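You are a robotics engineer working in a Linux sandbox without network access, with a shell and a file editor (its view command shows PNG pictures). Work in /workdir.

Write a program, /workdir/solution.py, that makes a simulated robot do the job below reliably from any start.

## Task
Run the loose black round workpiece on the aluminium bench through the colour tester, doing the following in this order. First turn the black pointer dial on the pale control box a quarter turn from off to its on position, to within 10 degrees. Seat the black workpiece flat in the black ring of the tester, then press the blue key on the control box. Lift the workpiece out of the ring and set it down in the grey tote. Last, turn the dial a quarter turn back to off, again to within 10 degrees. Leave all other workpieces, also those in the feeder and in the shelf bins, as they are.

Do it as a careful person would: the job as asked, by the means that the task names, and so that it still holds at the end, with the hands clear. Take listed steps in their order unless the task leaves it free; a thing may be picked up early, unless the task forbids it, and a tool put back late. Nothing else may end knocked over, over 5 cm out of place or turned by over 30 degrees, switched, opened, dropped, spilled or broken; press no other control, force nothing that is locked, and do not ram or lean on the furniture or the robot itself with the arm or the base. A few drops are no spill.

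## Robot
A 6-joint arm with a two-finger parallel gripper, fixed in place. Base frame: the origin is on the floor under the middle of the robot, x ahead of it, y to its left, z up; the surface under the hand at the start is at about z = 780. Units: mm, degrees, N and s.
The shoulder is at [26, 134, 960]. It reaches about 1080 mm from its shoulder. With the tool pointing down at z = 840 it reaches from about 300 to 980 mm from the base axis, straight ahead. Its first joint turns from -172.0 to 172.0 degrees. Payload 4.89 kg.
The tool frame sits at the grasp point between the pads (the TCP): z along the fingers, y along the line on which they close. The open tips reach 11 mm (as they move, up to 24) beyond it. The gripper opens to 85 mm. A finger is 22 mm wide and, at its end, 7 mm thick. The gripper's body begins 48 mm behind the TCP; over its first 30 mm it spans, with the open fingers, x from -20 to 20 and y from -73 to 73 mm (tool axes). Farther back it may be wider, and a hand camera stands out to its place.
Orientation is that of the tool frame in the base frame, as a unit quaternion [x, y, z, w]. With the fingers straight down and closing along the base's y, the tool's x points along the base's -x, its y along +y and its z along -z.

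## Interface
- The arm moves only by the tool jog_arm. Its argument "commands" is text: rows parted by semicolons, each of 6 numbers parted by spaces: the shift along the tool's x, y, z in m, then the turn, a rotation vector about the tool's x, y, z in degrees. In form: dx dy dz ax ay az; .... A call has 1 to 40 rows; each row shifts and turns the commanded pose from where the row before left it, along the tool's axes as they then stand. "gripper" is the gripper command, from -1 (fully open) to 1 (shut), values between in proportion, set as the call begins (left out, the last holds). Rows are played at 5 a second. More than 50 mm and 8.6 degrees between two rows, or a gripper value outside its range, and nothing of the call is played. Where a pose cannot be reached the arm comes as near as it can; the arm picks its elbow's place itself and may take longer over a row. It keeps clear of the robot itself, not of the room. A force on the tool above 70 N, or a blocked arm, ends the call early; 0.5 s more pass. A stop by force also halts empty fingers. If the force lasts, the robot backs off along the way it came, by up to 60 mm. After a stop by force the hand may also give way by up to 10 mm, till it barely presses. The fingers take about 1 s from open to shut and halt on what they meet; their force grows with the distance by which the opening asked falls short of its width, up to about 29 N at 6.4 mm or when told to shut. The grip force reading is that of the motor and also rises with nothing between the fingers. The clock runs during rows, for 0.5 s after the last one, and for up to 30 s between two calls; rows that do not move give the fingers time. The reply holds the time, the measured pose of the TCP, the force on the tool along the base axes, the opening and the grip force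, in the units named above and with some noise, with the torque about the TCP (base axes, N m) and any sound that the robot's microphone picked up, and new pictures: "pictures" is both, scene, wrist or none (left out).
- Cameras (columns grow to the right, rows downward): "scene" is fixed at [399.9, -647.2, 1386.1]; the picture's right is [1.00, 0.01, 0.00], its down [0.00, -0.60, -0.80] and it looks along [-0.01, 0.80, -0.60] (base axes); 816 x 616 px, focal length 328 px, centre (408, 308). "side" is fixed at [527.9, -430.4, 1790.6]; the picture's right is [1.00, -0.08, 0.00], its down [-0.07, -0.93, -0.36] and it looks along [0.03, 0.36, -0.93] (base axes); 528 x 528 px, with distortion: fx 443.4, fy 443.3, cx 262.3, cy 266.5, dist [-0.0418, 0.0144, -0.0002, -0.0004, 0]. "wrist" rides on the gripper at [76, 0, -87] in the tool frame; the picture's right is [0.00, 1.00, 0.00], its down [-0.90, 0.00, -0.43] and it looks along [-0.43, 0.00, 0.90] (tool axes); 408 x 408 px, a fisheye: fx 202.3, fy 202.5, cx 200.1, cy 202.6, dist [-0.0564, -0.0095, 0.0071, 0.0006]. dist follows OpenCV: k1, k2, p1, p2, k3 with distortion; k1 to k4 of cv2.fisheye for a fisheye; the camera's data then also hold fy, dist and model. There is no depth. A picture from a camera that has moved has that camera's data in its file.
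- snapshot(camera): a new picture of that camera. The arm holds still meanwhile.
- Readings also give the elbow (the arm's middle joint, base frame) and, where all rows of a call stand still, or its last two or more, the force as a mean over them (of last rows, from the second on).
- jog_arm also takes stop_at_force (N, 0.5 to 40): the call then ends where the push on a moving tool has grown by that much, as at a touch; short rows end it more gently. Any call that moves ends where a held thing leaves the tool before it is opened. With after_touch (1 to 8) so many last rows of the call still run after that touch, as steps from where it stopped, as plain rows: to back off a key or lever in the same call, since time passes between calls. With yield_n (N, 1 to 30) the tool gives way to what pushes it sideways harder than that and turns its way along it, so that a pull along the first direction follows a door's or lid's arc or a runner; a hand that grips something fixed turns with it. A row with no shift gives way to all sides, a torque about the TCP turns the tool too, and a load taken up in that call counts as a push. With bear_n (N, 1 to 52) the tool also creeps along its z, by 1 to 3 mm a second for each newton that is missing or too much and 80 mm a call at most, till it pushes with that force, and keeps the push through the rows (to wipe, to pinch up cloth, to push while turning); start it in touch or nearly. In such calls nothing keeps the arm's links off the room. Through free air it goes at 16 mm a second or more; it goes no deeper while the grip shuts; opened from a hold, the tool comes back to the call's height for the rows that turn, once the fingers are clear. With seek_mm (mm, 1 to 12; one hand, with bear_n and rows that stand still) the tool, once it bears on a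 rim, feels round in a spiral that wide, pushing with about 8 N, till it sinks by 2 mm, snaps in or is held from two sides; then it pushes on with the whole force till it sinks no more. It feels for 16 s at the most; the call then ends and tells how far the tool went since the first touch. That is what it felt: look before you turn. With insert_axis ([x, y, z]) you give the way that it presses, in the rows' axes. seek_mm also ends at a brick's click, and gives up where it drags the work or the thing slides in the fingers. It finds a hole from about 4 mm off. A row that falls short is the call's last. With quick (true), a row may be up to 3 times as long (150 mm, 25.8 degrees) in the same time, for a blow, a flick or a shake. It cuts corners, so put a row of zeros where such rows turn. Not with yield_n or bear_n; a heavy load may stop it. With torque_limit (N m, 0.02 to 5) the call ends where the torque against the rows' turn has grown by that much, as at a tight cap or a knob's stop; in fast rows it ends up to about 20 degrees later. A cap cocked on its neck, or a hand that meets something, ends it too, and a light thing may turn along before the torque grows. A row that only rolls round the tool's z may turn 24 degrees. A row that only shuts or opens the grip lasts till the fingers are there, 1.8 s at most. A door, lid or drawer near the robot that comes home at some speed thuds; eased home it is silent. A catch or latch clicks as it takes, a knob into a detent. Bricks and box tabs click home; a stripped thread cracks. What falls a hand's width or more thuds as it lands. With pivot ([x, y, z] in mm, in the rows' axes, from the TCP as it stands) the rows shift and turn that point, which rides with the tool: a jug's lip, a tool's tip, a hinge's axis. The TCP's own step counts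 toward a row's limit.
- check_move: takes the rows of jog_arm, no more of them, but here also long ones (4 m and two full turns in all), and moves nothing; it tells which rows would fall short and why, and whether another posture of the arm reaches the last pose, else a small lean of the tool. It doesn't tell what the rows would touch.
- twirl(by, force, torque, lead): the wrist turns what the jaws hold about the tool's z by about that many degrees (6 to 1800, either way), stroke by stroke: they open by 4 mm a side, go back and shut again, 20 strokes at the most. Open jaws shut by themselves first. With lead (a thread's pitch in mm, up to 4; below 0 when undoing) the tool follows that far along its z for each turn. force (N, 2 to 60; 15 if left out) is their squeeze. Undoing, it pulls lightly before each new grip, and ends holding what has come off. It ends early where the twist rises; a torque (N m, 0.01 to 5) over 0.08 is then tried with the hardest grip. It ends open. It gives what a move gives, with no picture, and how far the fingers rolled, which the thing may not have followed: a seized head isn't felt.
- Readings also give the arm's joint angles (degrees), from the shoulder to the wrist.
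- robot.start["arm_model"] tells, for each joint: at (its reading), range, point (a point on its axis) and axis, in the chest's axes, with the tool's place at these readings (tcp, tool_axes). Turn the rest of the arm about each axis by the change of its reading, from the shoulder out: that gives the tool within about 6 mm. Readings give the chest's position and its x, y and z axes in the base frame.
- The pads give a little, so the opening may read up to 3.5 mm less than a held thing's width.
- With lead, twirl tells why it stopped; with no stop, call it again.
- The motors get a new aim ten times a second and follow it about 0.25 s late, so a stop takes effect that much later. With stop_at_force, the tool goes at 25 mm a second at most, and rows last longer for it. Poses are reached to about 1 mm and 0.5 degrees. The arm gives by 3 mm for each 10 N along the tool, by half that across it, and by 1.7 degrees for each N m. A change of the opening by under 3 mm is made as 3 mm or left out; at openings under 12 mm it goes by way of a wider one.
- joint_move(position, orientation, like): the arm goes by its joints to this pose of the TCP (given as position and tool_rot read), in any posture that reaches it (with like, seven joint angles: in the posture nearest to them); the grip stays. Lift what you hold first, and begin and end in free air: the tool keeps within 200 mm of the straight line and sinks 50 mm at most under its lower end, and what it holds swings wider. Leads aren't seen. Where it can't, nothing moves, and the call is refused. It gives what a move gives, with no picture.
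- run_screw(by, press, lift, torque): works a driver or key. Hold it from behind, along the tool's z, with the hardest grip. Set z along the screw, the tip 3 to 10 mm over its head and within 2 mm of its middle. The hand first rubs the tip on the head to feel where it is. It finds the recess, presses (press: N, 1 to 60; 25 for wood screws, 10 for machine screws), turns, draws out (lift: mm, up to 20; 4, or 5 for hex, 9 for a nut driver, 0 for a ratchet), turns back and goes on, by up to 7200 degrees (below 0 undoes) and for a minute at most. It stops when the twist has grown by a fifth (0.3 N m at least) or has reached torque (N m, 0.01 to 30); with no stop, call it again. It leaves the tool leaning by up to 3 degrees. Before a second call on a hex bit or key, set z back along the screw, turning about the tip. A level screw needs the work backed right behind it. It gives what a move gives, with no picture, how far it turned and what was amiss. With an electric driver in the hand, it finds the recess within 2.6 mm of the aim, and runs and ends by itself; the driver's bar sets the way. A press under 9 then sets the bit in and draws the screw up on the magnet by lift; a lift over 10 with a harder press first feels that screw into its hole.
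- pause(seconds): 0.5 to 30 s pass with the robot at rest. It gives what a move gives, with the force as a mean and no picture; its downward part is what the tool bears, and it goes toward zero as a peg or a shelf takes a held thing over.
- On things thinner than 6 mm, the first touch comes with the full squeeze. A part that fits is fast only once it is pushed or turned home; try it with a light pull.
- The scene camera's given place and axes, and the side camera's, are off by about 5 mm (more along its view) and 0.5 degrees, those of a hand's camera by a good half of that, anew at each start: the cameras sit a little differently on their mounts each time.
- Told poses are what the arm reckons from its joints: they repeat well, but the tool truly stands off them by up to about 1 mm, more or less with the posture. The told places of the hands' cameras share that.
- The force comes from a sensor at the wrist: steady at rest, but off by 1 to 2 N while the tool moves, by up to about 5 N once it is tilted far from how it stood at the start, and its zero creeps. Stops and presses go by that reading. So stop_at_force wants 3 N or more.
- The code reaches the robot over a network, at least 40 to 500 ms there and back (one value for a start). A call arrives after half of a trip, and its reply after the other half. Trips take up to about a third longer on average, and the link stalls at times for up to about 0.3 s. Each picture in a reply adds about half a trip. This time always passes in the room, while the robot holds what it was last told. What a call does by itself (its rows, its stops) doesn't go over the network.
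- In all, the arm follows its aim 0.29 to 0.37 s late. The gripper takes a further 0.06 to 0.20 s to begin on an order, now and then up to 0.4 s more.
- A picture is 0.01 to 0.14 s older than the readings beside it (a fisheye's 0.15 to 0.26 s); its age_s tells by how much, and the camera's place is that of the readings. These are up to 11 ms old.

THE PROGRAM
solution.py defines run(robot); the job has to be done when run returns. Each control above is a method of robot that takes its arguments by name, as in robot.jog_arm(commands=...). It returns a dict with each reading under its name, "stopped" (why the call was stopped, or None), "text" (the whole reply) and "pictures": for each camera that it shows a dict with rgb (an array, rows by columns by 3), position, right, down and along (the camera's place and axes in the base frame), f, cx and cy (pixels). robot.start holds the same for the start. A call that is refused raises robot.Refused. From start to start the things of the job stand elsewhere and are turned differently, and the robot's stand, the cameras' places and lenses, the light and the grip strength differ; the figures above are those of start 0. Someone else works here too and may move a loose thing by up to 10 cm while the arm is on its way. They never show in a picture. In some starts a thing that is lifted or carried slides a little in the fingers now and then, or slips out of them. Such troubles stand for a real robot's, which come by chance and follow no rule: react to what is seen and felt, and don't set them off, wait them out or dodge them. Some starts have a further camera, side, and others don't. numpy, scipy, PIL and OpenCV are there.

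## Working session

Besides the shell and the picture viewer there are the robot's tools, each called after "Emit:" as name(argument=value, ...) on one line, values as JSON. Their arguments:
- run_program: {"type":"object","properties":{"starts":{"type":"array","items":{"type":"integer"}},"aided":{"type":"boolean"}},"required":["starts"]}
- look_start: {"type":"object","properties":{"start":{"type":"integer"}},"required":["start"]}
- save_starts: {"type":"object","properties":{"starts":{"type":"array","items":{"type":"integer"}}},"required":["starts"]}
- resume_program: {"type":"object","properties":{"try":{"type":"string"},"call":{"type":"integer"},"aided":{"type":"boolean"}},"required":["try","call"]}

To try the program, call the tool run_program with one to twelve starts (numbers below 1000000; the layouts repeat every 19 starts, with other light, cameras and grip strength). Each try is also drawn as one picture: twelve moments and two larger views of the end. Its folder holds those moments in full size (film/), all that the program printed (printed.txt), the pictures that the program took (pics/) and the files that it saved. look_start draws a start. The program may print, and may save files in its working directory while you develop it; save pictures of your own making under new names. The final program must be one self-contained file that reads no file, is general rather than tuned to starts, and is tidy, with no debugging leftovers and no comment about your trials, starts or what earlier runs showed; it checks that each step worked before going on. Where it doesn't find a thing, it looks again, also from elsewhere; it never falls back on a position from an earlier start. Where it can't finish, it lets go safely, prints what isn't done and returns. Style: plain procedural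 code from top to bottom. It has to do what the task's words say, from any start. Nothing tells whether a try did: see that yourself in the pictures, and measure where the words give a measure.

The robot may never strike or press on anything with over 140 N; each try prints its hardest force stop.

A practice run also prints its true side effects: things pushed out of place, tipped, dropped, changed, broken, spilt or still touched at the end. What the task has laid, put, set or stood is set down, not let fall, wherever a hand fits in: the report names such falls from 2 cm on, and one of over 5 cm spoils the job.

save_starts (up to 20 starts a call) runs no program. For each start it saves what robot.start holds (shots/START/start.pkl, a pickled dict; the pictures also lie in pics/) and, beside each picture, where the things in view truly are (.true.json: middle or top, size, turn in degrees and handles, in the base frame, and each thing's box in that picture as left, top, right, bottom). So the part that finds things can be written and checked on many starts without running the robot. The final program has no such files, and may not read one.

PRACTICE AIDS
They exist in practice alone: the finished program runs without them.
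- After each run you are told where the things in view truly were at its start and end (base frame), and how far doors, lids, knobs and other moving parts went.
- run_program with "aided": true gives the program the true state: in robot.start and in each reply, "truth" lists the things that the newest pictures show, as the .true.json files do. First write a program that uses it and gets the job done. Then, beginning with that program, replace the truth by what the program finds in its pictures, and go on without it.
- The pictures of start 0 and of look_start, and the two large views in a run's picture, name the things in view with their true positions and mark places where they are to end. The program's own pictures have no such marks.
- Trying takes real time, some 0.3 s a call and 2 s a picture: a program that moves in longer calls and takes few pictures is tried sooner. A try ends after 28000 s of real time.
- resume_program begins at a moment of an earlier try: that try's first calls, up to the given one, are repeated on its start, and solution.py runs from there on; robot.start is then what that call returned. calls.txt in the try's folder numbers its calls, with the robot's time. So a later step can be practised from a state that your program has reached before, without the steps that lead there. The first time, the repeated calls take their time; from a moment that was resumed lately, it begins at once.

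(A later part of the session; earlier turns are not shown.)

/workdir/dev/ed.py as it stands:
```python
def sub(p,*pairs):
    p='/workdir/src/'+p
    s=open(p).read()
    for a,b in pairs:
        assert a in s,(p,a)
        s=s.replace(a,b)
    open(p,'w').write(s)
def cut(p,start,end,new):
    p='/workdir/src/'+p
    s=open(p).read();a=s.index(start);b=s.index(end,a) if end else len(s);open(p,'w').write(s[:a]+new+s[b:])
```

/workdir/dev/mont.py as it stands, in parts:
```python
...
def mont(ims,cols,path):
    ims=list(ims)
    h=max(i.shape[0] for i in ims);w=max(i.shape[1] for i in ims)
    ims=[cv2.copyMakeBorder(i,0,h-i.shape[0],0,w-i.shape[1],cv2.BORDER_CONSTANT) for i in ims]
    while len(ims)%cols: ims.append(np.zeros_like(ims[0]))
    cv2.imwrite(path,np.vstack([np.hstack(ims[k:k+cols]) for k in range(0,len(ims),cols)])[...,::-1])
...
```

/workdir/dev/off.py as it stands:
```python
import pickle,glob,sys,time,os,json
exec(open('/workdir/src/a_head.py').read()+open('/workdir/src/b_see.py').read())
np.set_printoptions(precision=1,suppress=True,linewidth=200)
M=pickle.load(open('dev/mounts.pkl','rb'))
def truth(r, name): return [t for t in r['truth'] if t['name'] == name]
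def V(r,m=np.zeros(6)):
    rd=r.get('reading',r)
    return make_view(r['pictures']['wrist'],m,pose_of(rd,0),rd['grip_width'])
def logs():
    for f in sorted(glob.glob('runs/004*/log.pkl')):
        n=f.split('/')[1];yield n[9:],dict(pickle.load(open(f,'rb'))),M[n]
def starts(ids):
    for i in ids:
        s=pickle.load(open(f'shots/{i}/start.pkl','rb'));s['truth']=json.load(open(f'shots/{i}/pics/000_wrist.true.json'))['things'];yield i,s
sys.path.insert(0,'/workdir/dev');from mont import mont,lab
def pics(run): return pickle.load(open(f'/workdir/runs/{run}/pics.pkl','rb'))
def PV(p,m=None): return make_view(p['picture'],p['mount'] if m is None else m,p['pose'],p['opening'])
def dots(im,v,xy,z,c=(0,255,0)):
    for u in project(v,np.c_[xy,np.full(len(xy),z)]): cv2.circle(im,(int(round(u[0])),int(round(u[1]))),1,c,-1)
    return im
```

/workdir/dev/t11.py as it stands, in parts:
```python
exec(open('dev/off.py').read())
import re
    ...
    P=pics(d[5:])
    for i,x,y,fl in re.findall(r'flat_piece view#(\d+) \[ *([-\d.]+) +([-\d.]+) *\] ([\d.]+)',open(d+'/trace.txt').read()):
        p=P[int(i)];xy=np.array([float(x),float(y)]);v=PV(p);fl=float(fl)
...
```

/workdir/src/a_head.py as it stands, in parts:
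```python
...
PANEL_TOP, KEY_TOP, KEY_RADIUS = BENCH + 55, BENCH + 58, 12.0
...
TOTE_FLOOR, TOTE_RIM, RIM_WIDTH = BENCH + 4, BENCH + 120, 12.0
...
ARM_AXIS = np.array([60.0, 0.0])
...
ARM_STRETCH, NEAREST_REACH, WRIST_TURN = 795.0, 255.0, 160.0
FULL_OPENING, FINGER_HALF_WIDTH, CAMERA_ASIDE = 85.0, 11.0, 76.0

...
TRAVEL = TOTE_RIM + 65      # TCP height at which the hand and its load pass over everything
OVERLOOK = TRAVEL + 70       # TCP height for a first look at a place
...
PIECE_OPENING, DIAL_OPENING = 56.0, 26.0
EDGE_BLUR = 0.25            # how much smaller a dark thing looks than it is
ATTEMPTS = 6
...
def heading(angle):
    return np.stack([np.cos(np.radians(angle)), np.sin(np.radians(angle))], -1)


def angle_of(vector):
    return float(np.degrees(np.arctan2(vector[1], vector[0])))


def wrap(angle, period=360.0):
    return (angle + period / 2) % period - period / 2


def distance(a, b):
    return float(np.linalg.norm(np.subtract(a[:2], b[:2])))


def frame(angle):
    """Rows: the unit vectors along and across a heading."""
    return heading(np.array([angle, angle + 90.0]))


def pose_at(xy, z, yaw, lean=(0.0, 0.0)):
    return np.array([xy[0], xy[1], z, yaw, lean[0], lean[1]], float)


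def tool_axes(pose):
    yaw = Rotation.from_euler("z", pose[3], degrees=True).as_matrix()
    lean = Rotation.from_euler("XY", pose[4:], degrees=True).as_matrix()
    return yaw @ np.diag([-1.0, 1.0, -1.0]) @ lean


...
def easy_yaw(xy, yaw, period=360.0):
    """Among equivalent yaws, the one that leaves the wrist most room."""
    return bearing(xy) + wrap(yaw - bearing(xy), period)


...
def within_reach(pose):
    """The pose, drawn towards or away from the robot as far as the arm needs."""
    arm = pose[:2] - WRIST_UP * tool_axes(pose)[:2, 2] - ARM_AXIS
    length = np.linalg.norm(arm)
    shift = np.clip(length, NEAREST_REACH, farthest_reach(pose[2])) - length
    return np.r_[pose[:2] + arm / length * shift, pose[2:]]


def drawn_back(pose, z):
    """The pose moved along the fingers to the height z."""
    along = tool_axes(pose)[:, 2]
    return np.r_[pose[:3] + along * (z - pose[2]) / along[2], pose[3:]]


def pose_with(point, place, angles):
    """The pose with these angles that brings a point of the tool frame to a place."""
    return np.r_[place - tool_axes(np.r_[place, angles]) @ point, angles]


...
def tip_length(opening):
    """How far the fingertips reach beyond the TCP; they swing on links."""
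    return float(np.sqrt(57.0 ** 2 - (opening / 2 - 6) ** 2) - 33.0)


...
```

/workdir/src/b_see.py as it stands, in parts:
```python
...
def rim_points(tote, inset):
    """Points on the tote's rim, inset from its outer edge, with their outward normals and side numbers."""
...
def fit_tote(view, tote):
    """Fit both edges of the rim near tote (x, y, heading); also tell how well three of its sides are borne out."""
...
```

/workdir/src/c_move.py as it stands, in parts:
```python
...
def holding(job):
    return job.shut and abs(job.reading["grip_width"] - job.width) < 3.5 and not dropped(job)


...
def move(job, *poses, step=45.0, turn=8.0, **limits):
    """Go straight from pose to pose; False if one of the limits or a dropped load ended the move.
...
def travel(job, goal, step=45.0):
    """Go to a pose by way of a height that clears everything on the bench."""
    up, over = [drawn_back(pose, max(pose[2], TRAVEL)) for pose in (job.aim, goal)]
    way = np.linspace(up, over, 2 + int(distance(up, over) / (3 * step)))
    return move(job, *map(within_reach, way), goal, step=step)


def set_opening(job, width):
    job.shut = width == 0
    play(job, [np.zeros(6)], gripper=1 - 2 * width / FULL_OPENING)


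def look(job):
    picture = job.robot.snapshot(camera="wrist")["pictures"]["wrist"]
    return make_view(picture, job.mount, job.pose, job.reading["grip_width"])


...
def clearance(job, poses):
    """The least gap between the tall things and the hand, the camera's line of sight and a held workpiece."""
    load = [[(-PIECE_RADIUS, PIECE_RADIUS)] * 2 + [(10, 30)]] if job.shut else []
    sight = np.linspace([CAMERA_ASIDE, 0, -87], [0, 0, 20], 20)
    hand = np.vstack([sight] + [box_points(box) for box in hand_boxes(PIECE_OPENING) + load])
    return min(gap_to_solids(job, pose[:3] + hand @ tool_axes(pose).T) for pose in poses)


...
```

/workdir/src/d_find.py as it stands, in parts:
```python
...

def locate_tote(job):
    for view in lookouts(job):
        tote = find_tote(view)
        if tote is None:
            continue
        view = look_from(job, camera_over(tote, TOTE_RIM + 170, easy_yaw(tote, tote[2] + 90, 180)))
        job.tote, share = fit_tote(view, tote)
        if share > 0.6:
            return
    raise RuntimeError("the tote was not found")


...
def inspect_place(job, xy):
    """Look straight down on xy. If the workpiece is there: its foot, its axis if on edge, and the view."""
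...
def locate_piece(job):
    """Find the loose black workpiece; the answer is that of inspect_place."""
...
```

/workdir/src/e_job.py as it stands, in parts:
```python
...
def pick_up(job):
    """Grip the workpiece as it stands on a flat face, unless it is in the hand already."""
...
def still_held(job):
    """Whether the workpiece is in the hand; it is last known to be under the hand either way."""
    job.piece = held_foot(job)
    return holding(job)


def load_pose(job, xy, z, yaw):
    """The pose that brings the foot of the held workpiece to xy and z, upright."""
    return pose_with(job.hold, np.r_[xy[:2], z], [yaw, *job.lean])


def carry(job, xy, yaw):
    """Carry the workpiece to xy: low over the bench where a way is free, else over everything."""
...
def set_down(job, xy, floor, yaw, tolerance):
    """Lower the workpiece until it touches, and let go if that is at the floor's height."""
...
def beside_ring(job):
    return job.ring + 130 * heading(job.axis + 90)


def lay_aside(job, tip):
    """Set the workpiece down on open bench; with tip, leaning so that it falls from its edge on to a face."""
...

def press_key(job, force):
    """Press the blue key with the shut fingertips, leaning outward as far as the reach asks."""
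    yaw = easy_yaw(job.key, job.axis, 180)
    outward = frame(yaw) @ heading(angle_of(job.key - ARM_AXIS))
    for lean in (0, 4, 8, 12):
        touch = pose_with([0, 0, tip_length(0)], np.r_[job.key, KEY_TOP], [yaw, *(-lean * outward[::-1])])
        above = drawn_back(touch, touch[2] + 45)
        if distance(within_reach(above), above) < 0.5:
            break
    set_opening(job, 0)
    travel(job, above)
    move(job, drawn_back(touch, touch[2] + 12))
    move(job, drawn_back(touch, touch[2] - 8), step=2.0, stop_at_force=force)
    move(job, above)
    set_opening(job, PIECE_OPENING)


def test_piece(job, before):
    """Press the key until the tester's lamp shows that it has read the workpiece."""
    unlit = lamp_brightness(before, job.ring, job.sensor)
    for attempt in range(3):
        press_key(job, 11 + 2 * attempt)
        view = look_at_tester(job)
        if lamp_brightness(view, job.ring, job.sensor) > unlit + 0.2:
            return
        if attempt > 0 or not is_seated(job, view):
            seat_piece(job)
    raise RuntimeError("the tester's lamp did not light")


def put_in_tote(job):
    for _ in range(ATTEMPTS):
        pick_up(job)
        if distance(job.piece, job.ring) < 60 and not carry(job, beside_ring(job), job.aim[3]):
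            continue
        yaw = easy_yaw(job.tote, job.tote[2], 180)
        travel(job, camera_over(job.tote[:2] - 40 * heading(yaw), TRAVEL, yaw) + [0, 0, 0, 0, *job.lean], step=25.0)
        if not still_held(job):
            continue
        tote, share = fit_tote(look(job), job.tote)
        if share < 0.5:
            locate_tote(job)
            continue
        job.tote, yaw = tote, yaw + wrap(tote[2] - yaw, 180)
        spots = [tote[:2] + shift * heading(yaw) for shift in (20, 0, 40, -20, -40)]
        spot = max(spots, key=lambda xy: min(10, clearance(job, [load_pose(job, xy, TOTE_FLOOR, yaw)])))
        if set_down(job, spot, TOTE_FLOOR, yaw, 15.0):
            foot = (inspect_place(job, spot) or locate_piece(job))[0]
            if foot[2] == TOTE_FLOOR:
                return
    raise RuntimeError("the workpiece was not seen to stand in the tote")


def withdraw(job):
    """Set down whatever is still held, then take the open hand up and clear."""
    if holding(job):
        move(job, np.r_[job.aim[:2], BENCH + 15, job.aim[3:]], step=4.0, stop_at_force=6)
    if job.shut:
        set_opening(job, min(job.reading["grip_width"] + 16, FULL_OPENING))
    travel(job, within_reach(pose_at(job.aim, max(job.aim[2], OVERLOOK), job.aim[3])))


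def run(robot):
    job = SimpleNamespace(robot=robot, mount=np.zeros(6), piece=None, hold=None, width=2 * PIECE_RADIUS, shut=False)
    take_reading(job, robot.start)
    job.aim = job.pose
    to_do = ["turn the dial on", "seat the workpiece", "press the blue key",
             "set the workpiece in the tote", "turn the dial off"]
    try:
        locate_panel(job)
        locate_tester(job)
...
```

```bash
cd /workdir && awk '/> withdraw/{n++} n==1' runs/015_start1008/trace.txt | head -6 | cut -c1-200; cat > dev/t12.py <<'E'
exec(open('dev/off.py').read())
import re
for d in sorted(glob.glob('runs/00[68]_*')+glob.glob('runs/015_*')):
    P=pics(d[5:]);T=open(d+'/trace.txt').read()
    tote=np.array(eval(re.search(r"'tote': array\((\[.*?\])",T[T.rindex('JOB'):]).group(1)))
    o=[]
    for i,p in enumerate(P):
        if p['where'] in('put_in_tote','locate_tote') and (abs(p['pose'][2]-965)<3 or abs(p['pose'][2]-1070)<3):
            t,s=fit_tote(PV(p),tote);o.append(f"{p['pose'][2]:.0f}:{s:.2f} {t-tote}")
    print(d[5:],*o[:3])
P=pics('015_start1008');ims=[]
for i in (21,22,23):
    v=PV(P[i]);im=P[i]['picture']['rgb'].copy()
    for ins in (0,12): dots(im,v,rim_points(np.array([459.,-258,81]),ins)[0],900.)
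    ims+=[cv2.resize(im,None,fx=1.3,fy=1.3)]
mont(ims,3,'v/m.png')
E
python3 dev/t12.py
```

```text
> withdraw 
  c107 t253 [ 536.6 -271.4  922.8   -9.9   -0.    -0.1] w 39.0 F [-0.2, -1.0, -0.1]  stopped in row 39: the force on the tool changed by as much as was asked; the commanded po
  c108 t255 [ 536.5 -271.3  922.8   -9.9   -0.    -0.1] w 55.0 F [-0.5, -0.6, -0.7] thud 
  c109 t257 [ 537.  -271.6 1035.4   -9.9   -0.    -0.1] w 55.0 F [-0.6, -0.3, -0.6]  
> turn_dial  -180.00 -90.00
  c110 t259 [ 537.  -271.6 1035.3   -9.9   -0.    -0.1] w 85.1 F [-0.9, -0.1, -0.7]  
006_start0 1070:0.99 [-1.1 -0.1 -0.1] 966:0.60 [-0.  -0.1 -0. ] 965:0.78 [-0.4 -0.6 -0.1]
006_start1 1070:0.94 [ 0.  -0.8 -0.2] 965:0.62 [-0.  0. -0.] 965:0.73 [-0.1 -1.  -0.1]
006_start13 1071:0.88 [ 0.1  0.6 -0.1] 966:0.60 [-0.  -0.1 -0. ] 965:0.76 [-0.  -0.7  0. ]
006_start14 1071:0.86 [-0.5  0.  -0.2] 964:0.59 [-0.  0. -0.] 965:0.74 [-0.3 -0.3 -0.1]
006_start16 1070:0.89 [ 0.6 -1.8  0.1] 965:0.58 [-0.1 -0.1 -0.1] 965:0.74 [ 0.3 -2.  -0. ]
006_start3 1070:0.98 [-0.9 -0.2  0. ] 964:0.61 [0.1 0.  0. ] 965:0.76 [ 0.  -0.5  0.1]
006_start5 1069:1.00 [-0.2  0.3 -0. ] 966:0.58 [-0.  0.  0.] 965:0.77 [ 0.2 -0.6 -0.1]
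006_start6 1069:0.95 [-0.8 -0.4 -0.2] 964:0.59 [ 0. -0. -0.] 965:0.80 [ 0.1 -0.6 -0. ]
008_start10 1071:0.96 [ 0.6  0.8 -0.3] 965:0.67 [ 0.  0. -0.]
008_start11 1070:0.97 [-0.8  0.2  0. ] 965:0.65 [ 0. -0. -0.]
008_start12 1069:0.92 [-0.3 -0.4 -0. ] 964:0.51 [-0.1  0.1 -0. ]
008_start15 1070:0.98 [0.5 0.5 0.4] 966:0.58 [-0.  0.  0.]
008_start17 1070:0.97 [-0.3 -0.2  0.3] 966:0.66 [-0. -0.  0.]
008_start18 1069:0.99 [-1.   0.1 -0. ] 965:0.65 [ 0. -0. -0.]
008_start2 1070:0.95 [-0.9 -0.8 -0. ] 966:0.61 [ 0.1 -0.  -0. ]
008_start7 1071:0.97 [-0.7  0.3 -0. ] 964:0.51 [ 0. -0.  0.]
008_start8 1070:0.96 [ 0.4  0.7 -0.1] 965:0.65 [0. 0. 0.]
008_start9 1069:0.96 [-0.2  0.   0.1] 965:0.66 [ 0. -0.  0.]
015_start1001 1070:0.92 [ 0.4  0.2 -0.1] 965:0.66 [-0.  0. -0.]
015_start1002 1070:0.83 [-0.7  1.7 -0. ] 965:0.56 [ 0. -0.  0.]
015_start1003 1069:0.96 [-0.3 -0.3  0.2] 966:0.65 [-0. -0. -0.]
015_start1004 1070:0.97 [-0.1 -0.1  0. ] 964:0.61 [-0.  0.  0.]
015_start1005 1070:0.96 [-1.1 -0.4  0.1] 965:0.66 [-0.  -0.1  0. ]
015_start1006 1071:0.97 [-0.5 -2.4  0.3] 965:0.54 [-0.  -0.   0.1]
015_start1007 1070:0.99 [-0.5  0.2 -0. ] 964:0.59 [ 0. -0.  0.]
015_start1008 1069:0.92 [ 0.6  0.3 -0.2] 965:0.46 [-0.9 -0.8  0. ] 1070:0.90 [ 0.   0.1 -0.1]
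015_start1009 1070:0.97 [ 0.1 -1.3 -0. ] 967:0.68 [-0.  0.  0.]
015_start1010 1070:0.97 [ 0.1 -1.3 -0.1] 966:0.58 [-0.   0.1  0. ]
```

View /workdir/v/m.png

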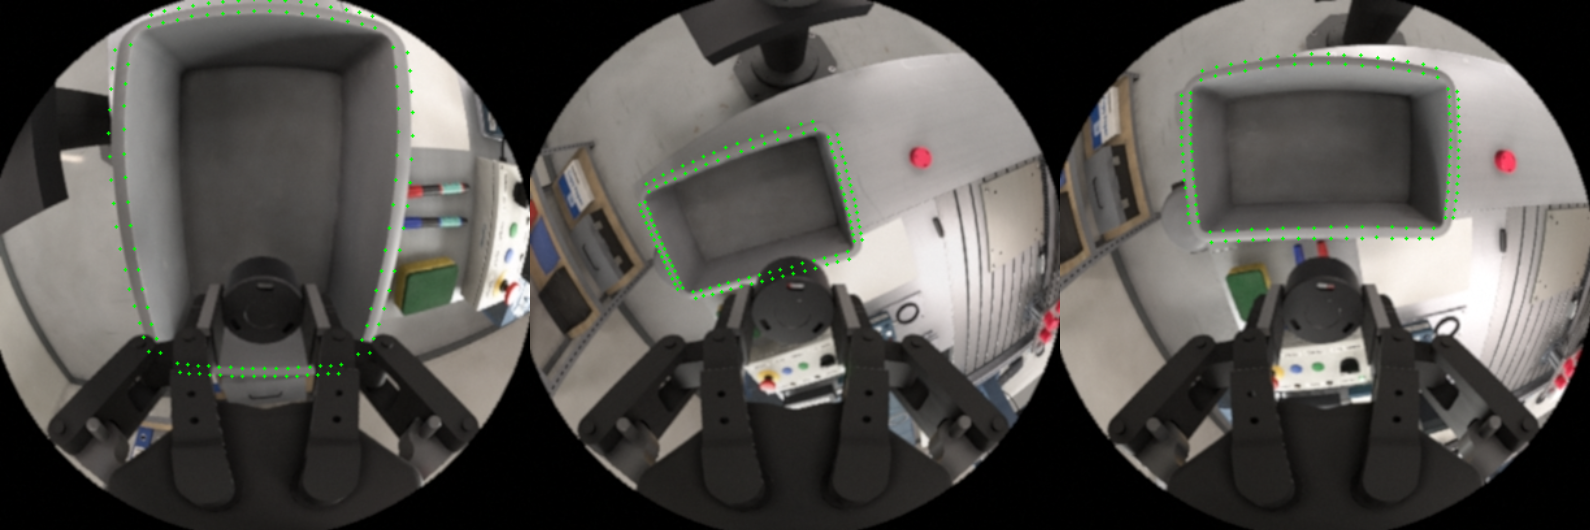

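```bash
cd /workdir && cat > /tmp/e.py <<'E'
exec(open('/workdir/dev/ed.py').read())
cut('e_job.py','def press_key','def test_piece','''def press_key(job, force):
    """Press the blue key with an edge of the shut fingertips, which are wider than the key."""
    yaw = easy_yaw(job.key, job.axis, 180)
    ahead, aside = frame(yaw) @ heading(angle_of(job.key - ARM_AXIS))
    low_edge = [FINGER_HALF_WIDTH * ahead, -FINGER_THICKNESS * aside, tip_length(0)]
    touch = pose_with(low_edge, np.r_[job.key, KEY_TOP], [yaw, -KEY_LEAN * aside, -KEY_LEAN * ahead])
    above = drawn_back(touch, touch[2] + 45)
    set_opening(job, 0)
    travel(job, above)
    move(job, drawn_back(touch, touch[2] + 12))
    move(job, drawn_back(touch, touch[2] - 8), step=2.0, stop_at_force=force)
    move(job, above)
    set_opening(job, PIECE_OPENING)


''')
cut('e_job.py','def put_in_tote','def run(','''def put_in_tote(job):
    """Set the workpiece down on the tote's floor, until it is seen to stand there."""
    for _ in range(ATTEMPTS):
        pick_up(job)
        if distance(job.piece, job.ring) < 60 and not carry(job, beside_ring(job), job.aim[3]):
            continue
        travel(job, pose_at(job.tote, TRAVEL, easy_yaw(job.tote, job.tote[2], 180), job.lean), step=25.0)
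        if not still_held(job):
            continue
        tote, share = fit_tote(look(job), job.tote)
        if share > 0.45:
            job.tote = tote
        else:
            locate_tote(job)
        yaw = job.aim[3] + wrap(job.tote[2] - job.aim[3], 180)
        spots = [job.tote[:2] + shift * heading(yaw) for shift in (20, 0, 40, -20, -40)]
        spot = max(spots, key=lambda xy: min(10, clearance(job, [load_pose(job, xy, TOTE_FLOOR, yaw)])))
        if set_down(job, spot, TOTE_FLOOR, yaw, 15.0):
            foot = (inspect_place(job, spot) or locate_piece(job))[0]
            if foot[2] == TOTE_FLOOR:
                return
        elif holding(job):
            locate_tote(job)
    raise RuntimeError("the workpiece was not seen to stand in the tote")


def withdraw(job):
    """Set down whatever is still held, then take the open hand up and clear."""
    if holding(job):
        lay_aside(job, tip=False)
    if job.shut:
        set_opening(job, min(job.reading["grip_width"] + 16, FULL_OPENING))
    travel(job, within_reach(pose_at(job.aim, max(job.aim[2], OVERLOOK), job.aim[3])))


''')
sub('e_job.py',('press_key(job, 11 + 2 * attempt)','press_key(job, 9 + 2 * attempt)'),
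 ('yaw = job.aim[3] + wrap(job.tote[2] - job.aim[3], 180)','yaw = easy_yaw(job.tote, job.tote[2], 180)'))
sub('a_head.py',('FULL_OPENING, FINGER_HALF_WIDTH, CAMERA_ASIDE = 85.0, 11.0, 76.0','FULL_OPENING, FINGER_HALF_WIDTH, FINGER_THICKNESS, CAMERA_ASIDE = 85.0, 11.0, 7.0, 76.0'),
 ('EDGE_BLUR =','KEY_LEAN = 12.0\nEDGE_BLUR ='))
E
python3 /tmp/e.py; python3 - <<'E'
exec(''.join(open(f'/workdir/src/{f}').read() for f in ('a_head.py','b_see.py','c_move.py','d_find.py','e_job.py')))
np.set_printoptions(precision=1,suppress=True)
for key in ([820,-416],[770,-316],[820,-316]):
    key=np.array(key,float);yaw=easy_yaw(key,90.,180)
    ahead, aside = frame(yaw) @ heading(angle_of(key - ARM_AXIS))
    low=[11*ahead,-7*aside,tip_length(0)]
    t=pose_with(low,np.r_[key,838],[yaw,-12*aside,-12*ahead]);a=drawn_back(t,t[2]+45)
    print(yaw,t,tool_axes(t)[:,2]*10,distance(within_reach(a),a))
    print([(t[:3]+tool_axes(t)@[x,y,tip_length(0)]-np.r_[key,838]) for x in(-11,11) for y in (-7,7)])
E
```

```text
-89.99999999999999 [ 821.6 -418.9  862.8  -90.   -10.5   -5.8] [ 1.8 -1.  -9.8] 0.0
[array([ -1.1, -16.2,   1.4]), array([ 12.6, -16.2,   4. ]), array([-0.7,  5.7, -0.7]), array([13. ,  5.7,  1.8])]
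-90.0 [ 771.7 -318.4  862.8  -90.   -11.    -4.9] [ 1.9 -0.9 -9.8] 0.0
[array([ -0.8, -15.4,   1.2]), array([ 12.9, -15.4,   3.8]), array([-0.5,  6.5, -0.7]), array([13.3,  6.5,  2. ])]
-90.00000000000001 [ 821.7 -318.3  862.7  -90.   -11.1   -4.6] [ 1.9 -0.8 -9.8] 0.0
[array([ -0.8, -15.2,   1.1]), array([ 13. , -15.2,   3.8]), array([-0.4,  6.8, -0.6]), array([13.3,  6.8,  2.1])]
```

```bash
cd /workdir && cat mk.sh && wc -l src/*.py && cat src/a_head.py src/b_see.py
```

```text
#!/bin/sh
cd /workdir
cat src/*.py | python3 -c "import sys;sys.stdout.write(sys.stdin.read().rstrip('\n')+'\n')" > solution.py
for f in "$@"; do cat dev/$f.py >> solution.py; done
python3 -m py_compile solution.py && wc -l solution.py
  147 src/a_head.py
  323 src/b_see.py
  102 src/c_move.py
  125 src/d_find.py
  270 src/e_job.py
  967 total
"""Run the loose black workpiece through the colour tester and into the tote.

Everything is found with the hand camera. Lengths are in mm, angles in degrees.
A pose is [x, y, z, yaw, lean about the tool's x, lean about the tool's y];
with all three angles at zero the fingers point down and close along the base's y.
"""
import itertools
from types import SimpleNamespace

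import cv2
import numpy as np
from scipy import ndimage
from scipy.optimize import least_squares
from scipy.spatial.transform import Rotation

# Sizes of the things, and their heights over the floor.
BENCH = 780.0
PIECE_RADIUS, PIECE_HEIGHT = 20.0, 22.0
PANEL_TOP, KEY_TOP, KEY_RADIUS = BENCH + 55, BENCH + 58, 12.0
DIAL_BASE_TOP, DIAL_TOP, DIAL_RADIUS, DIAL_BAR = BENCH + 61, BENCH + 75, 16.5, 10.0
KEY_TO_GREEN, KEY_TO_DIAL = 41.0, 98.0
DIAL_OFF, DIAL_ON = -90.0, -180.0       # the pointer's heading, counted from the line blue key -> dial
NEST_FLOOR, RING_TOP, RING_INNER, RING_OUTER = BENCH + 10, BENCH + 16, 22.0, 30.0
SENSOR_TOP, RING_TO_LAMP = BENCH + 48, 61.0
TOTE_FLOOR, TOTE_RIM, RIM_WIDTH = BENCH + 4, BENCH + 120, 12.0
TOTE_HALF = np.array([150.0, 100.0])
FREE_BENCH = np.array([[-150.0, -100.0], [830.0, 580.0]])   # corners, from the blue key along and across the box

# The robot: first axis, shoulder height, sideways and forward offset of the wrist, its height over the TCP.
ARM_AXIS = np.array([60.0, 0.0])
SHOULDER, WRIST_SIDE, WRIST_AHEAD, WRIST_UP = 960.0, 133.0, 100.0, 242.0
ARM_STRETCH, NEAREST_REACH, WRIST_TURN = 795.0, 255.0, 160.0
FULL_OPENING, FINGER_HALF_WIDTH, FINGER_THICKNESS, CAMERA_ASIDE = 85.0, 11.0, 7.0, 76.0

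# Ways of working.
TRAVEL = TOTE_RIM + 65      # TCP height at which the hand and its load pass over everything
OVERLOOK = TRAVEL + 70       # TCP height for a first look at a place
LOW_CARRY = BENCH + 38      # height of the workpiece's foot while it is carried over open bench
TIP_LIFT = 7.5              # fingertips over the workpiece's foot, so that they stay above the ring
PIECE_OPENING, DIAL_OPENING = 56.0, 26.0
KEY_LEAN = 12.0
EDGE_BLUR = 0.25            # how much smaller a dark thing looks than it is
ATTEMPTS = 6


# ---------------------------------------------------------------- geometry

def heading(angle):
    return np.stack([np.cos(np.radians(angle)), np.sin(np.radians(angle))], -1)


def angle_of(vector):
    return float(np.degrees(np.arctan2(vector[1], vector[0])))


def wrap(angle, period=360.0):
    return (angle + period / 2) % period - period / 2


def distance(a, b):
    return float(np.linalg.norm(np.subtract(a[:2], b[:2])))


def frame(angle):
    """Rows: the unit vectors along and across a heading."""
    return heading(np.array([angle, angle + 90.0]))


def pose_at(xy, z, yaw, lean=(0.0, 0.0)):
    return np.array([xy[0], xy[1], z, yaw, lean[0], lean[1]], float)


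def tool_axes(pose):
    yaw = Rotation.from_euler("z", pose[3], degrees=True).as_matrix()
    lean = Rotation.from_euler("XY", pose[4:], degrees=True).as_matrix()
    return yaw @ np.diag([-1.0, 1.0, -1.0]) @ lean


def pose_of(reading, near_yaw):
    axes = np.diag([-1.0, 1.0, -1.0]) @ Rotation.from_quat(reading["tool_rot"]).as_matrix()
    turn, lean_x, lean_y = Rotation.from_matrix(axes).as_euler("ZXY", degrees=True)
    return np.r_[reading["position"], near_yaw + wrap(-turn - near_yaw), lean_x, lean_y]


def bearing(xy):
    """The first joint's angle with the tool over xy; the wrist is mid-range at this yaw."""
    arm = np.asarray(xy[:2]) - ARM_AXIS
    return angle_of(arm) - np.degrees(np.arcsin(min(1.0, WRIST_SIDE / np.linalg.norm(arm))))


def easy_yaw(xy, yaw, period=360.0):
    """Among equivalent yaws, the one that leaves the wrist most room."""
    return bearing(xy) + wrap(yaw - bearing(xy), period)


def farthest_reach(z):
    level = np.sqrt(max(ARM_STRETCH ** 2 - (z + WRIST_UP - SHOULDER) ** 2, 0.0))
    return float(np.hypot(level + WRIST_AHEAD, WRIST_SIDE))


def within_reach(pose):
    """The pose, drawn towards or away from the robot as far as the arm needs."""
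    arm = pose[:2] - WRIST_UP * tool_axes(pose)[:2, 2] - ARM_AXIS
    length = np.linalg.norm(arm)
    shift = np.clip(length, NEAREST_REACH, farthest_reach(pose[2])) - length
    return np.r_[pose[:2] + arm / length * shift, pose[2:]]


def drawn_back(pose, z):
    """The pose moved along the fingers to the height z."""
    along = tool_axes(pose)[:, 2]
    return np.r_[pose[:3] + along * (z - pose[2]) / along[2], pose[3:]]


def pose_with(point, place, angles):
    """The pose with these angles that brings a point of the tool frame to a place."""
    return np.r_[place - tool_axes(np.r_[place, angles]) @ point, angles]


def camera_over(xy, z, yaw):
    return pose_at(xy[:2] + CAMERA_ASIDE * heading(yaw), z, yaw)


def tip_length(opening):
    """How far the fingertips reach beyond the TCP; they swing on links."""
    return float(np.sqrt(57.0 ** 2 - (opening / 2 - 6) ** 2) - 33.0)


def hand_boxes(opening):
    """The hand as boxes (x, y and z ranges) in the tool frame: fingers first, then body and camera."""
    gap, tip = opening / 2, tip_length(opening)
    boxes = []
    for side in (-1, 1):
        boxes.append([(-11, 11), (side * gap, side * (gap + 9)), (tip - 38, tip)])
        boxes.append([(-18, 18), (side * gap, side * min(gap + 32, 73)), (-50, tip - 36)])
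        boxes.append([(-20, 20), (0, side * 73), (-90, -47)])
    boxes.append([(-38, 38), (-38, 38), (-160, -95)])
    boxes.append([(-57, -30), (-22, 22), (-122, -82)])
    boxes.append([(38, 98), (-16, 16), (-125, -84)])
    return boxes


def box_points(box, spacing=10.0):
    lines = [np.linspace(a, b, int(abs(b - a) // spacing) + 2) for a, b in box]
    return np.array(list(itertools.product(*lines)))


# ---------------------------------------------------------------- pictures

def mounted(picture, mount):
    """The fisheye camera of a picture, moved by the mount's shift (mm) and turn (degrees)."""
    axes = Rotation.from_matrix(np.stack([picture["right"], picture["down"], picture["along"]], 1)).as_matrix()
    return {"position": picture["position"] + axes @ mount[:3],
            "axes": axes @ Rotation.from_rotvec(mount[3:], degrees=True).as_matrix(),
            "focal": np.array([picture["f"], picture.get("fy", picture["f"])]),
            "centre": np.array([picture["cx"], picture["cy"]]),
            "bend": np.r_[np.asarray(picture["dist"])[::-1], 1.0]}


def project(camera, points):
    local = (np.asarray(points, float) - camera["position"]) @ camera["axes"]
    side = np.maximum(np.hypot(local[..., 0], local[..., 1]), 1e-9)
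    angle = np.minimum(np.arctan2(side, local[..., 2]), 1.5)
    radius = angle * np.polyval(camera["bend"], angle ** 2)
    return camera["centre"] + camera["focal"] * local[..., :2] * (radius / side)[..., None]


def make_view(picture, mount, pose, opening):
    """A camera with its picture as layers, and a mask of what the hand and the lens leave visible."""
    view = mounted(picture, mount)
    rgb = picture["rgb"].astype(np.float32)
    red, green, blue = np.moveaxis(np.log(rgb + 12), 2, 0)
    clear = np.zeros(rgb.shape[:2], np.uint8)
    cv2.circle(clear, tuple(int(c) for c in view["centre"]), int(view["focal"][0]), 1, -1)
    for box in hand_boxes(opening)[:6]:
        outline = project(view, pose[:3] + box_points(box) @ tool_axes(pose).T)
        cv2.fillConvexPoly(clear, cv2.convexHull(outline.astype(np.int32)), 0)
    view.update(picture=picture, pose=pose, grey=rgb.mean(2), light=np.log(rgb.mean(2) + 8), no_red=rgb[..., 0].copy(),
                blue=blue - np.maximum(red, green), green=green - np.maximum(red, blue), cool=blue - red,
                colour=np.ptp([red, green, blue], axis=0),
                clear=cv2.erode(clear, np.ones((7, 7), np.uint8)).astype(np.float32))
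    return view


def sample(view, layer, xy, z):
    """A layer of the picture at the points xy (rows by columns by 2) of the level plane z."""
    pixels = project(view, np.dstack([xy, np.full(xy.shape[:2], z)])).astype(np.float32)
    return cv2.remap(view[layer], pixels[..., 0], pixels[..., 1],
                     cv2.INTER_LINEAR if layer == "clear" else cv2.INTER_CUBIC)


def grid(centre, half, step):
    line = np.arange(-half, half + step / 2, step)
    return np.dstack(np.meshgrid(centre[0] + line, centre[1] + line, indexing="ij"))


def search_grid(view, z):
    """A grid over what the camera sees of the plane z, about as fine as its pixels."""
    height = view["position"][2] - z
    step = max(1.5, height / 220)
    middle = drawn_back(np.r_[view["position"], view["pose"][3:]], z)
    return grid(middle, max(1.2 * height, 250.0), step), step


def around(image, radius, count=16):
    """For each cell the values on a circle around it, sorted."""
    shifted = [cv2.warpAffine(image, np.array([[1, 0, dx], [0, 1, dy]]), image.shape[::-1],
                              borderMode=cv2.BORDER_REPLICATE)
               for dx, dy in radius * heading(np.arange(count) * 360 / count)]
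    return np.sort(shifted, axis=0)


def in_sight(view, xy, z, margin):
    """Which cells of a grid are visible together with a margin (in cells) around them."""
    return ndimage.distance_transform_edt(sample(view, "clear", xy, z) > 0.5) > margin


def peaks(score, least, spacing, count):
    cells = np.argwhere((score > least) & (score == ndimage.maximum_filter(score, int(spacing) | 1)))
    return sorted(map(tuple, cells), key=lambda cell: -score[cell])[:count]


def edge_offsets(view, layer, xy, z, normals, window, sign=1):
    """Along each normal, where the steepest edge of that sign lies (0: of either), and how steep it is."""
    pixel = np.linalg.norm(np.r_[xy.mean(0), z] - view["position"]) / view["focal"][0]
    steps = np.arange(-window - 3 * pixel, window + 3 * pixel, pixel / 8)
    profiles = sample(view, layer, xy[:, None] + normals[:, None] * steps[:, None], z)
    slope = ndimage.gaussian_filter1d(profiles, 5.0, axis=1, order=1) * 8
    slope = slope * sign if sign else np.abs(slope)
    slope[:, np.abs(steps) > window] = -np.inf
    return steps[slope.argmax(1)], slope.max(1), pixel


def robust_solve(matrix, values, scale):
    weights = np.ones(len(values))
    for _ in range(10):
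        solution = np.linalg.lstsq(matrix * weights[:, None], values * weights, rcond=None)[0]
        misfit = values - matrix @ solution
        weights = 1 / np.sqrt(1 + (misfit / scale) ** 2)
    return solution, misfit


def outline(view, centre, radius, foot, top, hole=False):
    """The outline of an upright cylinder (or hole), cast from the camera on its mid-height plane."""
    eye, normals = view["position"], heading(np.arange(0, 360, 5.0))
    scales = ((foot + top) / 2 - eye[2]) / (np.array([foot, top]) - eye[2])
    middles = eye[:2] + (centre - eye[:2]) * scales[:, None]
    extent = normals @ middles.T + radius * scales
    end = extent.argmin(1) if hole else extent.argmax(1)
    return middles[end] + normals * (radius * scales[end])[:, None], normals


def fit_round(view, centre, radius, foot, top, layer="grey", hole=False):
    """Fit a dark round thing near centre: its middle, its excess radius, the share of its outline that fits."""
    centre, excess, z = np.array(centre[:2], float), 0.0, (foot + top) / 2
    for window in (7.0, 3.5, 2.5):
        points, normals = outline(view, centre, radius + excess, foot, top, hole)
        seen = sample(view, "clear", points[None], z)[0] > 0.5
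        if seen.sum() < 24:
            return centre, excess, 0.0
        offsets, slopes, pixel = edge_offsets(view, layer, points[seen], z, normals[seen], window, -1 if hole else 1)
        change, misfit = robust_solve(np.c_[normals[seen], np.ones(seen.sum())], offsets, 0.4 * pixel)
        centre, excess = centre + change[:2], excess + change[2]
    return centre, excess, float(np.mean((np.abs(misfit) < 0.8 * pixel) & (slopes > 1.0)))


# ---------------------------------------------------------------- finding the things

def find_panel(view):
    """The blue key and the heading from it over the green key to the dial, or None."""
    xy, step = search_grid(view, KEY_TOP)
    seen = in_sight(view, xy, KEY_TOP, 10 / step)
    spots = []
    for layer, sign, radius in (("blue", 1, 20), ("green", 1, 20), ("light", -0.4, 30)):
        image = cv2.GaussianBlur(sign * sample(view, layer, xy, KEY_TOP), (0, 0), 3.5 / step)
        spots.append((image - around(image, radius / step)[11]) * seen)
    best, found, angles = 0.12, None, np.arange(0, 360, 2.0)
    for cell in peaks(spots[0], best, 30 / step, 8):
        green, dark = [ndimage.map_coordinates(spot, (cell + heading(angles) * length / step).T, order=1)
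                       for spot, length in ((spots[1], KEY_TO_GREEN), (spots[2], KEY_TO_DIAL))]
        way = np.argmax(np.minimum(green, dark) + green)
        score = min(spots[0][cell], green[way], dark[way])
        if score > best:
            best, found = score, (xy[cell], angles[way])
    return found


def pointer_angle(view, dial):
    """The heading of the white line on the dial's bar, or None."""
    angles = np.arange(0, 360, 1.0)
    line = dial + heading(angles)[:, None] * np.arange(12.0, 19.5)[:, None]
    middle, left, right = [sample(view, "light", line + side * heading(angles + 90)[:, None], DIAL_TOP).mean(1)
                           for side in (0.0, 3.2, -3.2)]
    ridge = middle - np.maximum(left, right)
    return float(angles[ridge.argmax()]) if ridge.max() > 0.2 else None


def find_ring(view):
    """The middle of a black ring of the tester's size with a bright inside, or None."""
    z = (NEST_FLOOR + RING_TOP) / 2
    xy, step = search_grid(view, z)
    light = cv2.GaussianBlur(sample(view, "light", xy, z), (0, 0), 1.2 / step)
    bright = np.minimum(around(light, 11 / step)[1], around(light, 37 / step)[4])
    score = (bright - around(light, 26 / step)[13]) * in_sight(view, xy, z, 30 / step)
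    for cell in peaks(score, 0.3, 40 / step, 3):
        centre, excess, share = fit_round(view, xy[cell], RING_OUTER, NEST_FLOOR, RING_TOP)
        if share > 0.75 and abs(excess) < 3:
            return centre
    return None


def sensor_heading(view, ring):
    """The heading from the ring to the blue sensor housing."""
    angles = np.arange(0, 360, 1.0)
    xy = ring + heading(angles)[:, None] * np.arange(55.0, 120.0, 2.0)[:, None]
    cool = sample(view, "cool", xy, SENSOR_TOP)
    blueness = np.clip(cool - np.median(cool), 0, 0.4) * sample(view, "clear", xy, SENSOR_TOP)
    return float(angles[ndimage.gaussian_filter1d(blueness.mean(1), 20, mode="wrap").argmax()])


def lamp_brightness(view, ring, sensor):
    """How much brighter the tester's middle lamp is than the housing around it (log ratio)."""
    xy = grid(ring + RING_TO_LAMP * heading(sensor), 10.0, 0.5)
    light = cv2.GaussianBlur(sample(view, "light", xy, SENSOR_TOP), (0, 0), 3)
    return float(light[8:-8, 8:-8].max() - np.percentile(light, 25))


def rim_points(tote, inset):
    """Points on the tote's rim, inset from its outer edge, with their outward normals and side numbers."""
    points, normals, sides = [], [], []
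    for side, normal in enumerate(heading(np.arange(4) * 90.0)):
        along = np.linspace(-1, 1, 16) * (TOTE_HALF[1 - side % 2] - 25)
        points += list(normal * (TOTE_HALF[side % 2] - inset) + along[:, None] * normal[::-1] * [-1, 1])
        normals += [normal] * 16
        sides += [side] * 16
    return tote[:2] + np.array(points) @ frame(tote[2]), np.array(normals) @ frame(tote[2]), np.array(sides)


def fit_tote(view, tote):
    """Fit both edges of the rim near tote (x, y, heading); also tell how well three of its sides are borne out."""
    for window in (9.0, 5.0, 4.0):
        rows, values, marks = [], [], []
        for inset, sign in ((RIM_WIDTH, 1), (0.0, 0)):
            points, normals, sides = rim_points(tote, inset)
            offsets, slopes, pixel = edge_offsets(view, "light", points, TOTE_RIM, normals, window, sign)
            good = (sample(view, "clear", points[None], TOTE_RIM)[0] > 0.5) & (slopes > 0.015)
            lever = (points - tote[:2])[:, ::-1] * [-1, 1]
            rows.append(np.c_[normals, np.radians((lever * normals).sum(1))][good])
            values.append(offsets[good])
            marks.append(sides[good])
        rows, values, marks = np.vstack(rows), np.concatenate(values), np.concatenate(marks)
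        if len(values) < 30:
            return tote, 0.0
        change, misfit = robust_solve(rows, values, 1.5)
        tote = tote + change
    shares = np.bincount(marks[np.abs(misfit) < 2.5], minlength=4) / 32
    return tote, float(np.sort(shares)[1:].mean())


def find_tote(view):
    """The tote's middle and the heading of its long side, or None."""
    step, candidates = 3.0, []
    xy = grid(view["position"], 1.2 * (view["position"][2] - TOTE_RIM) + 200, step)
    light = cv2.GaussianBlur(sample(view, "light", xy, TOTE_RIM), (0, 0), 0.8)
    slope = np.dstack(np.gradient(light)) * in_sight(view, xy, TOTE_RIM, 2)[..., None]
    size = int(np.linalg.norm(TOTE_HALF) / step) + 2
    for angle in np.arange(0, 180, 3.0):
        score = 0
        for inset in (RIM_WIDTH, 0.0):
            points, normals, sides = rim_points(np.array([0.0, 0.0, angle]), inset)
            for side in range(4):
                normal = normals[sides == side][0]
                across, along = slope @ normal, slope @ (normal[::-1] * [-1, 1])
                edge = np.clip((across if inset else np.abs(across)) - np.abs(along), -0.02, 0.05)
                edge = np.pad(edge.astype(np.float32), size)
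                for i, j in np.round(points[sides == side][::2] / step).astype(int) + size:
                    score = score + edge[i:i + len(xy), j:j + len(xy)]
        cell = np.unravel_index(score.argmax(), score.shape)
        candidates.append((score[cell], np.r_[xy[cell], angle]))
    candidates.sort(key=lambda candidate: -candidate[0])
    tote, share = max((fit_tote(view, tote) for _, tote in candidates[:4]), key=lambda fit: fit[1])
    return tote if share > 0.65 else None


def find_pieces(view):
    """Places of black things of about the workpiece's size, the clearest first."""
    z = BENCH + PIECE_HEIGHT / 2
    xy, step = search_grid(view, z)
    light = cv2.GaussianBlur(sample(view, "light", xy, z), (0, 0), 1.5 / step)
    colour = cv2.GaussianBlur(sample(view, "colour", xy, z), (0, 0), 5 / step)
    score = around(light, 31 / step)[4] - np.maximum(around(light, 10 / step)[13], around(light, 4 / step)[13])
    score = cv2.GaussianBlur(score, (0, 0), 2 / step) * in_sight(view, xy, z, 18 / step) * (colour < 0.35)
    found = []
    for cell in peaks(score, 0.12, 40 / step, 16):
        centre, excess, share = fit_round(view, xy[cell], PIECE_RADIUS, BENCH, BENCH + PIECE_HEIGHT)
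        roundness = share - abs(excess) / 10
        found.append((max(roundness, 0.3) + min(score[cell], 0.5), centre if roundness > 0.3 else xy[cell]))
    return [centre for _, centre in sorted(found, key=lambda entry: -entry[0])]


def is_dark(view, xy, z, half):
    """Whether a square patch is darker all over than what lies round it."""
    inside, outside = [sample(view, "light", grid(xy, size, size / 15), z) for size in (half, 45.0)]
    return np.percentile(outside, 70) - np.percentile(inside, 90) > 0.15


def flat_piece(view, xy, floor):
    """From straight above, the middle of a workpiece that stands on a flat face near xy; or None."""
    centre, excess, share = fit_round(view, xy, PIECE_RADIUS, floor, floor + PIECE_HEIGHT)
    points, normals = outline(view, centre, PIECE_RADIUS, floor, floor + PIECE_HEIGHT)
    inside, outside = sample(view, "light", np.array([points - 4 * normals, points + 4 * normals]),
                             floor + PIECE_HEIGHT / 2)
    distinct = share + min(np.percentile(outside - inside, 25), 0.3) > 0.83
    return centre if distinct and -2 < excess < 2.5 and is_dark(view, centre, floor + PIECE_HEIGHT, 11.0) else None


def piece_on_edge(view, xy, floor):
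    """From straight above, the middle of a workpiece on its edge and the heading of its axis; or None."""
    z, fits = floor + 1.4 * PIECE_RADIUS, []
    for axis in np.arange(0, 180, 3.0):
        patch = xy + grid((0, 0), 45.0, 1.0) @ frame(axis)
        light, sides = sample(view, "light", patch, z), []
        for way, half, length in ((0, 11, 35), (1, 19, 19)):
            slope = ndimage.gaussian_filter1d(light, 1.5, axis=way, order=1)
            slope = ndimage.uniform_filter1d(slope, length, axis=1 - way)
            sides += [np.roll(slope, -half, way), -np.roll(slope, half, way)]
        score = np.min(sides, axis=0)[27:-27, 27:-27]
        cell = np.unravel_index(score.argmax(), score.shape)
        fits.append((score[cell], patch[27:-27, 27:-27][cell], axis))
    score, middle, axis = max(fits, key=lambda fit: fit[0])
    inside, wide = [sample(view, "light", middle + grid((0, 0), 1.0, 0.1) * half @ frame(axis), z)
                    for half in ([9, 17], [30, 40])]
    mostly, throughout = np.median(wide) - np.percentile(inside, [25, 90])
    return (middle, axis) if throughout > 0.3 and score > 0.1 * mostly else None


def measure_piece(view, guess):
    """From close by, the foot of an upright workpiece near guess, its range told by its size; or None."""
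    eye, half = view["position"], np.array([0, 0, PIECE_HEIGHT / 2])
    for offset in ((0, 0, 0), (0, 0, -8), (7, 0, 0), (-7, 0, 0), (0, 7, 0), (0, -7, 0)):
        foot = guess + offset
        for _ in range(3):
            centre, excess, share = fit_round(view, foot, PIECE_RADIUS, foot[2], foot[2] + PIECE_HEIGHT)
            scale = PIECE_RADIUS / (PIECE_RADIUS + np.clip(excess + EDGE_BLUR, -3, 3))
            foot = eye + (np.r_[centre, foot[2]] + half - eye) * scale - half
        if share > 0.8 and np.linalg.norm(foot - guess) < 18:
            return foot
    return None


def piece_at_ring(view, ring, sensor):
    """The middle of a workpiece that lies in or on the ring, or None; the view is from straight above."""
    xy = grid(ring, 70.0, 1.0)
    light = sample(view, "light", xy, RING_TOP)
    on_ring = np.abs(np.linalg.norm(xy - ring, axis=2) - (RING_INNER + RING_OUTER) / 2) < 5.5
    bright = ~on_ring & ((xy - ring) @ heading(sensor) < RING_OUTER)
    dark = light < 0.6 * np.median(light[on_ring]) + 0.4 * np.median(light[bright])
    disc = np.linalg.norm(grid((0, 0), RING_INNER, 1.0), axis=2) < RING_INNER
    score = cv2.filter2D(np.where(dark, 1.0, -1.0) * bright, -1, disc / disc.sum())
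    return xy[np.unravel_index(score.argmax(), score.shape)] if score.max() > 0.3 else None


def clutter(view, foot, yaw):
    """The share of the ground under the open fingertips that does not look like its surroundings."""
    tip = grid((0.0, PIECE_OPENING / 2 + 6), 8.0, 1.0) * [1.8, 1]
    xy, z = foot[:2] + np.vstack([tip, -tip]) @ frame(yaw), foot[2] + TIP_LIFT
    usual = np.median(sample(view, "light", grid(foot, 60.0, 4.0), z))
    return float(np.mean((sample(view, "light", xy, z) < usual - 0.4) | (sample(view, "colour", xy, z) > 0.4)))
```

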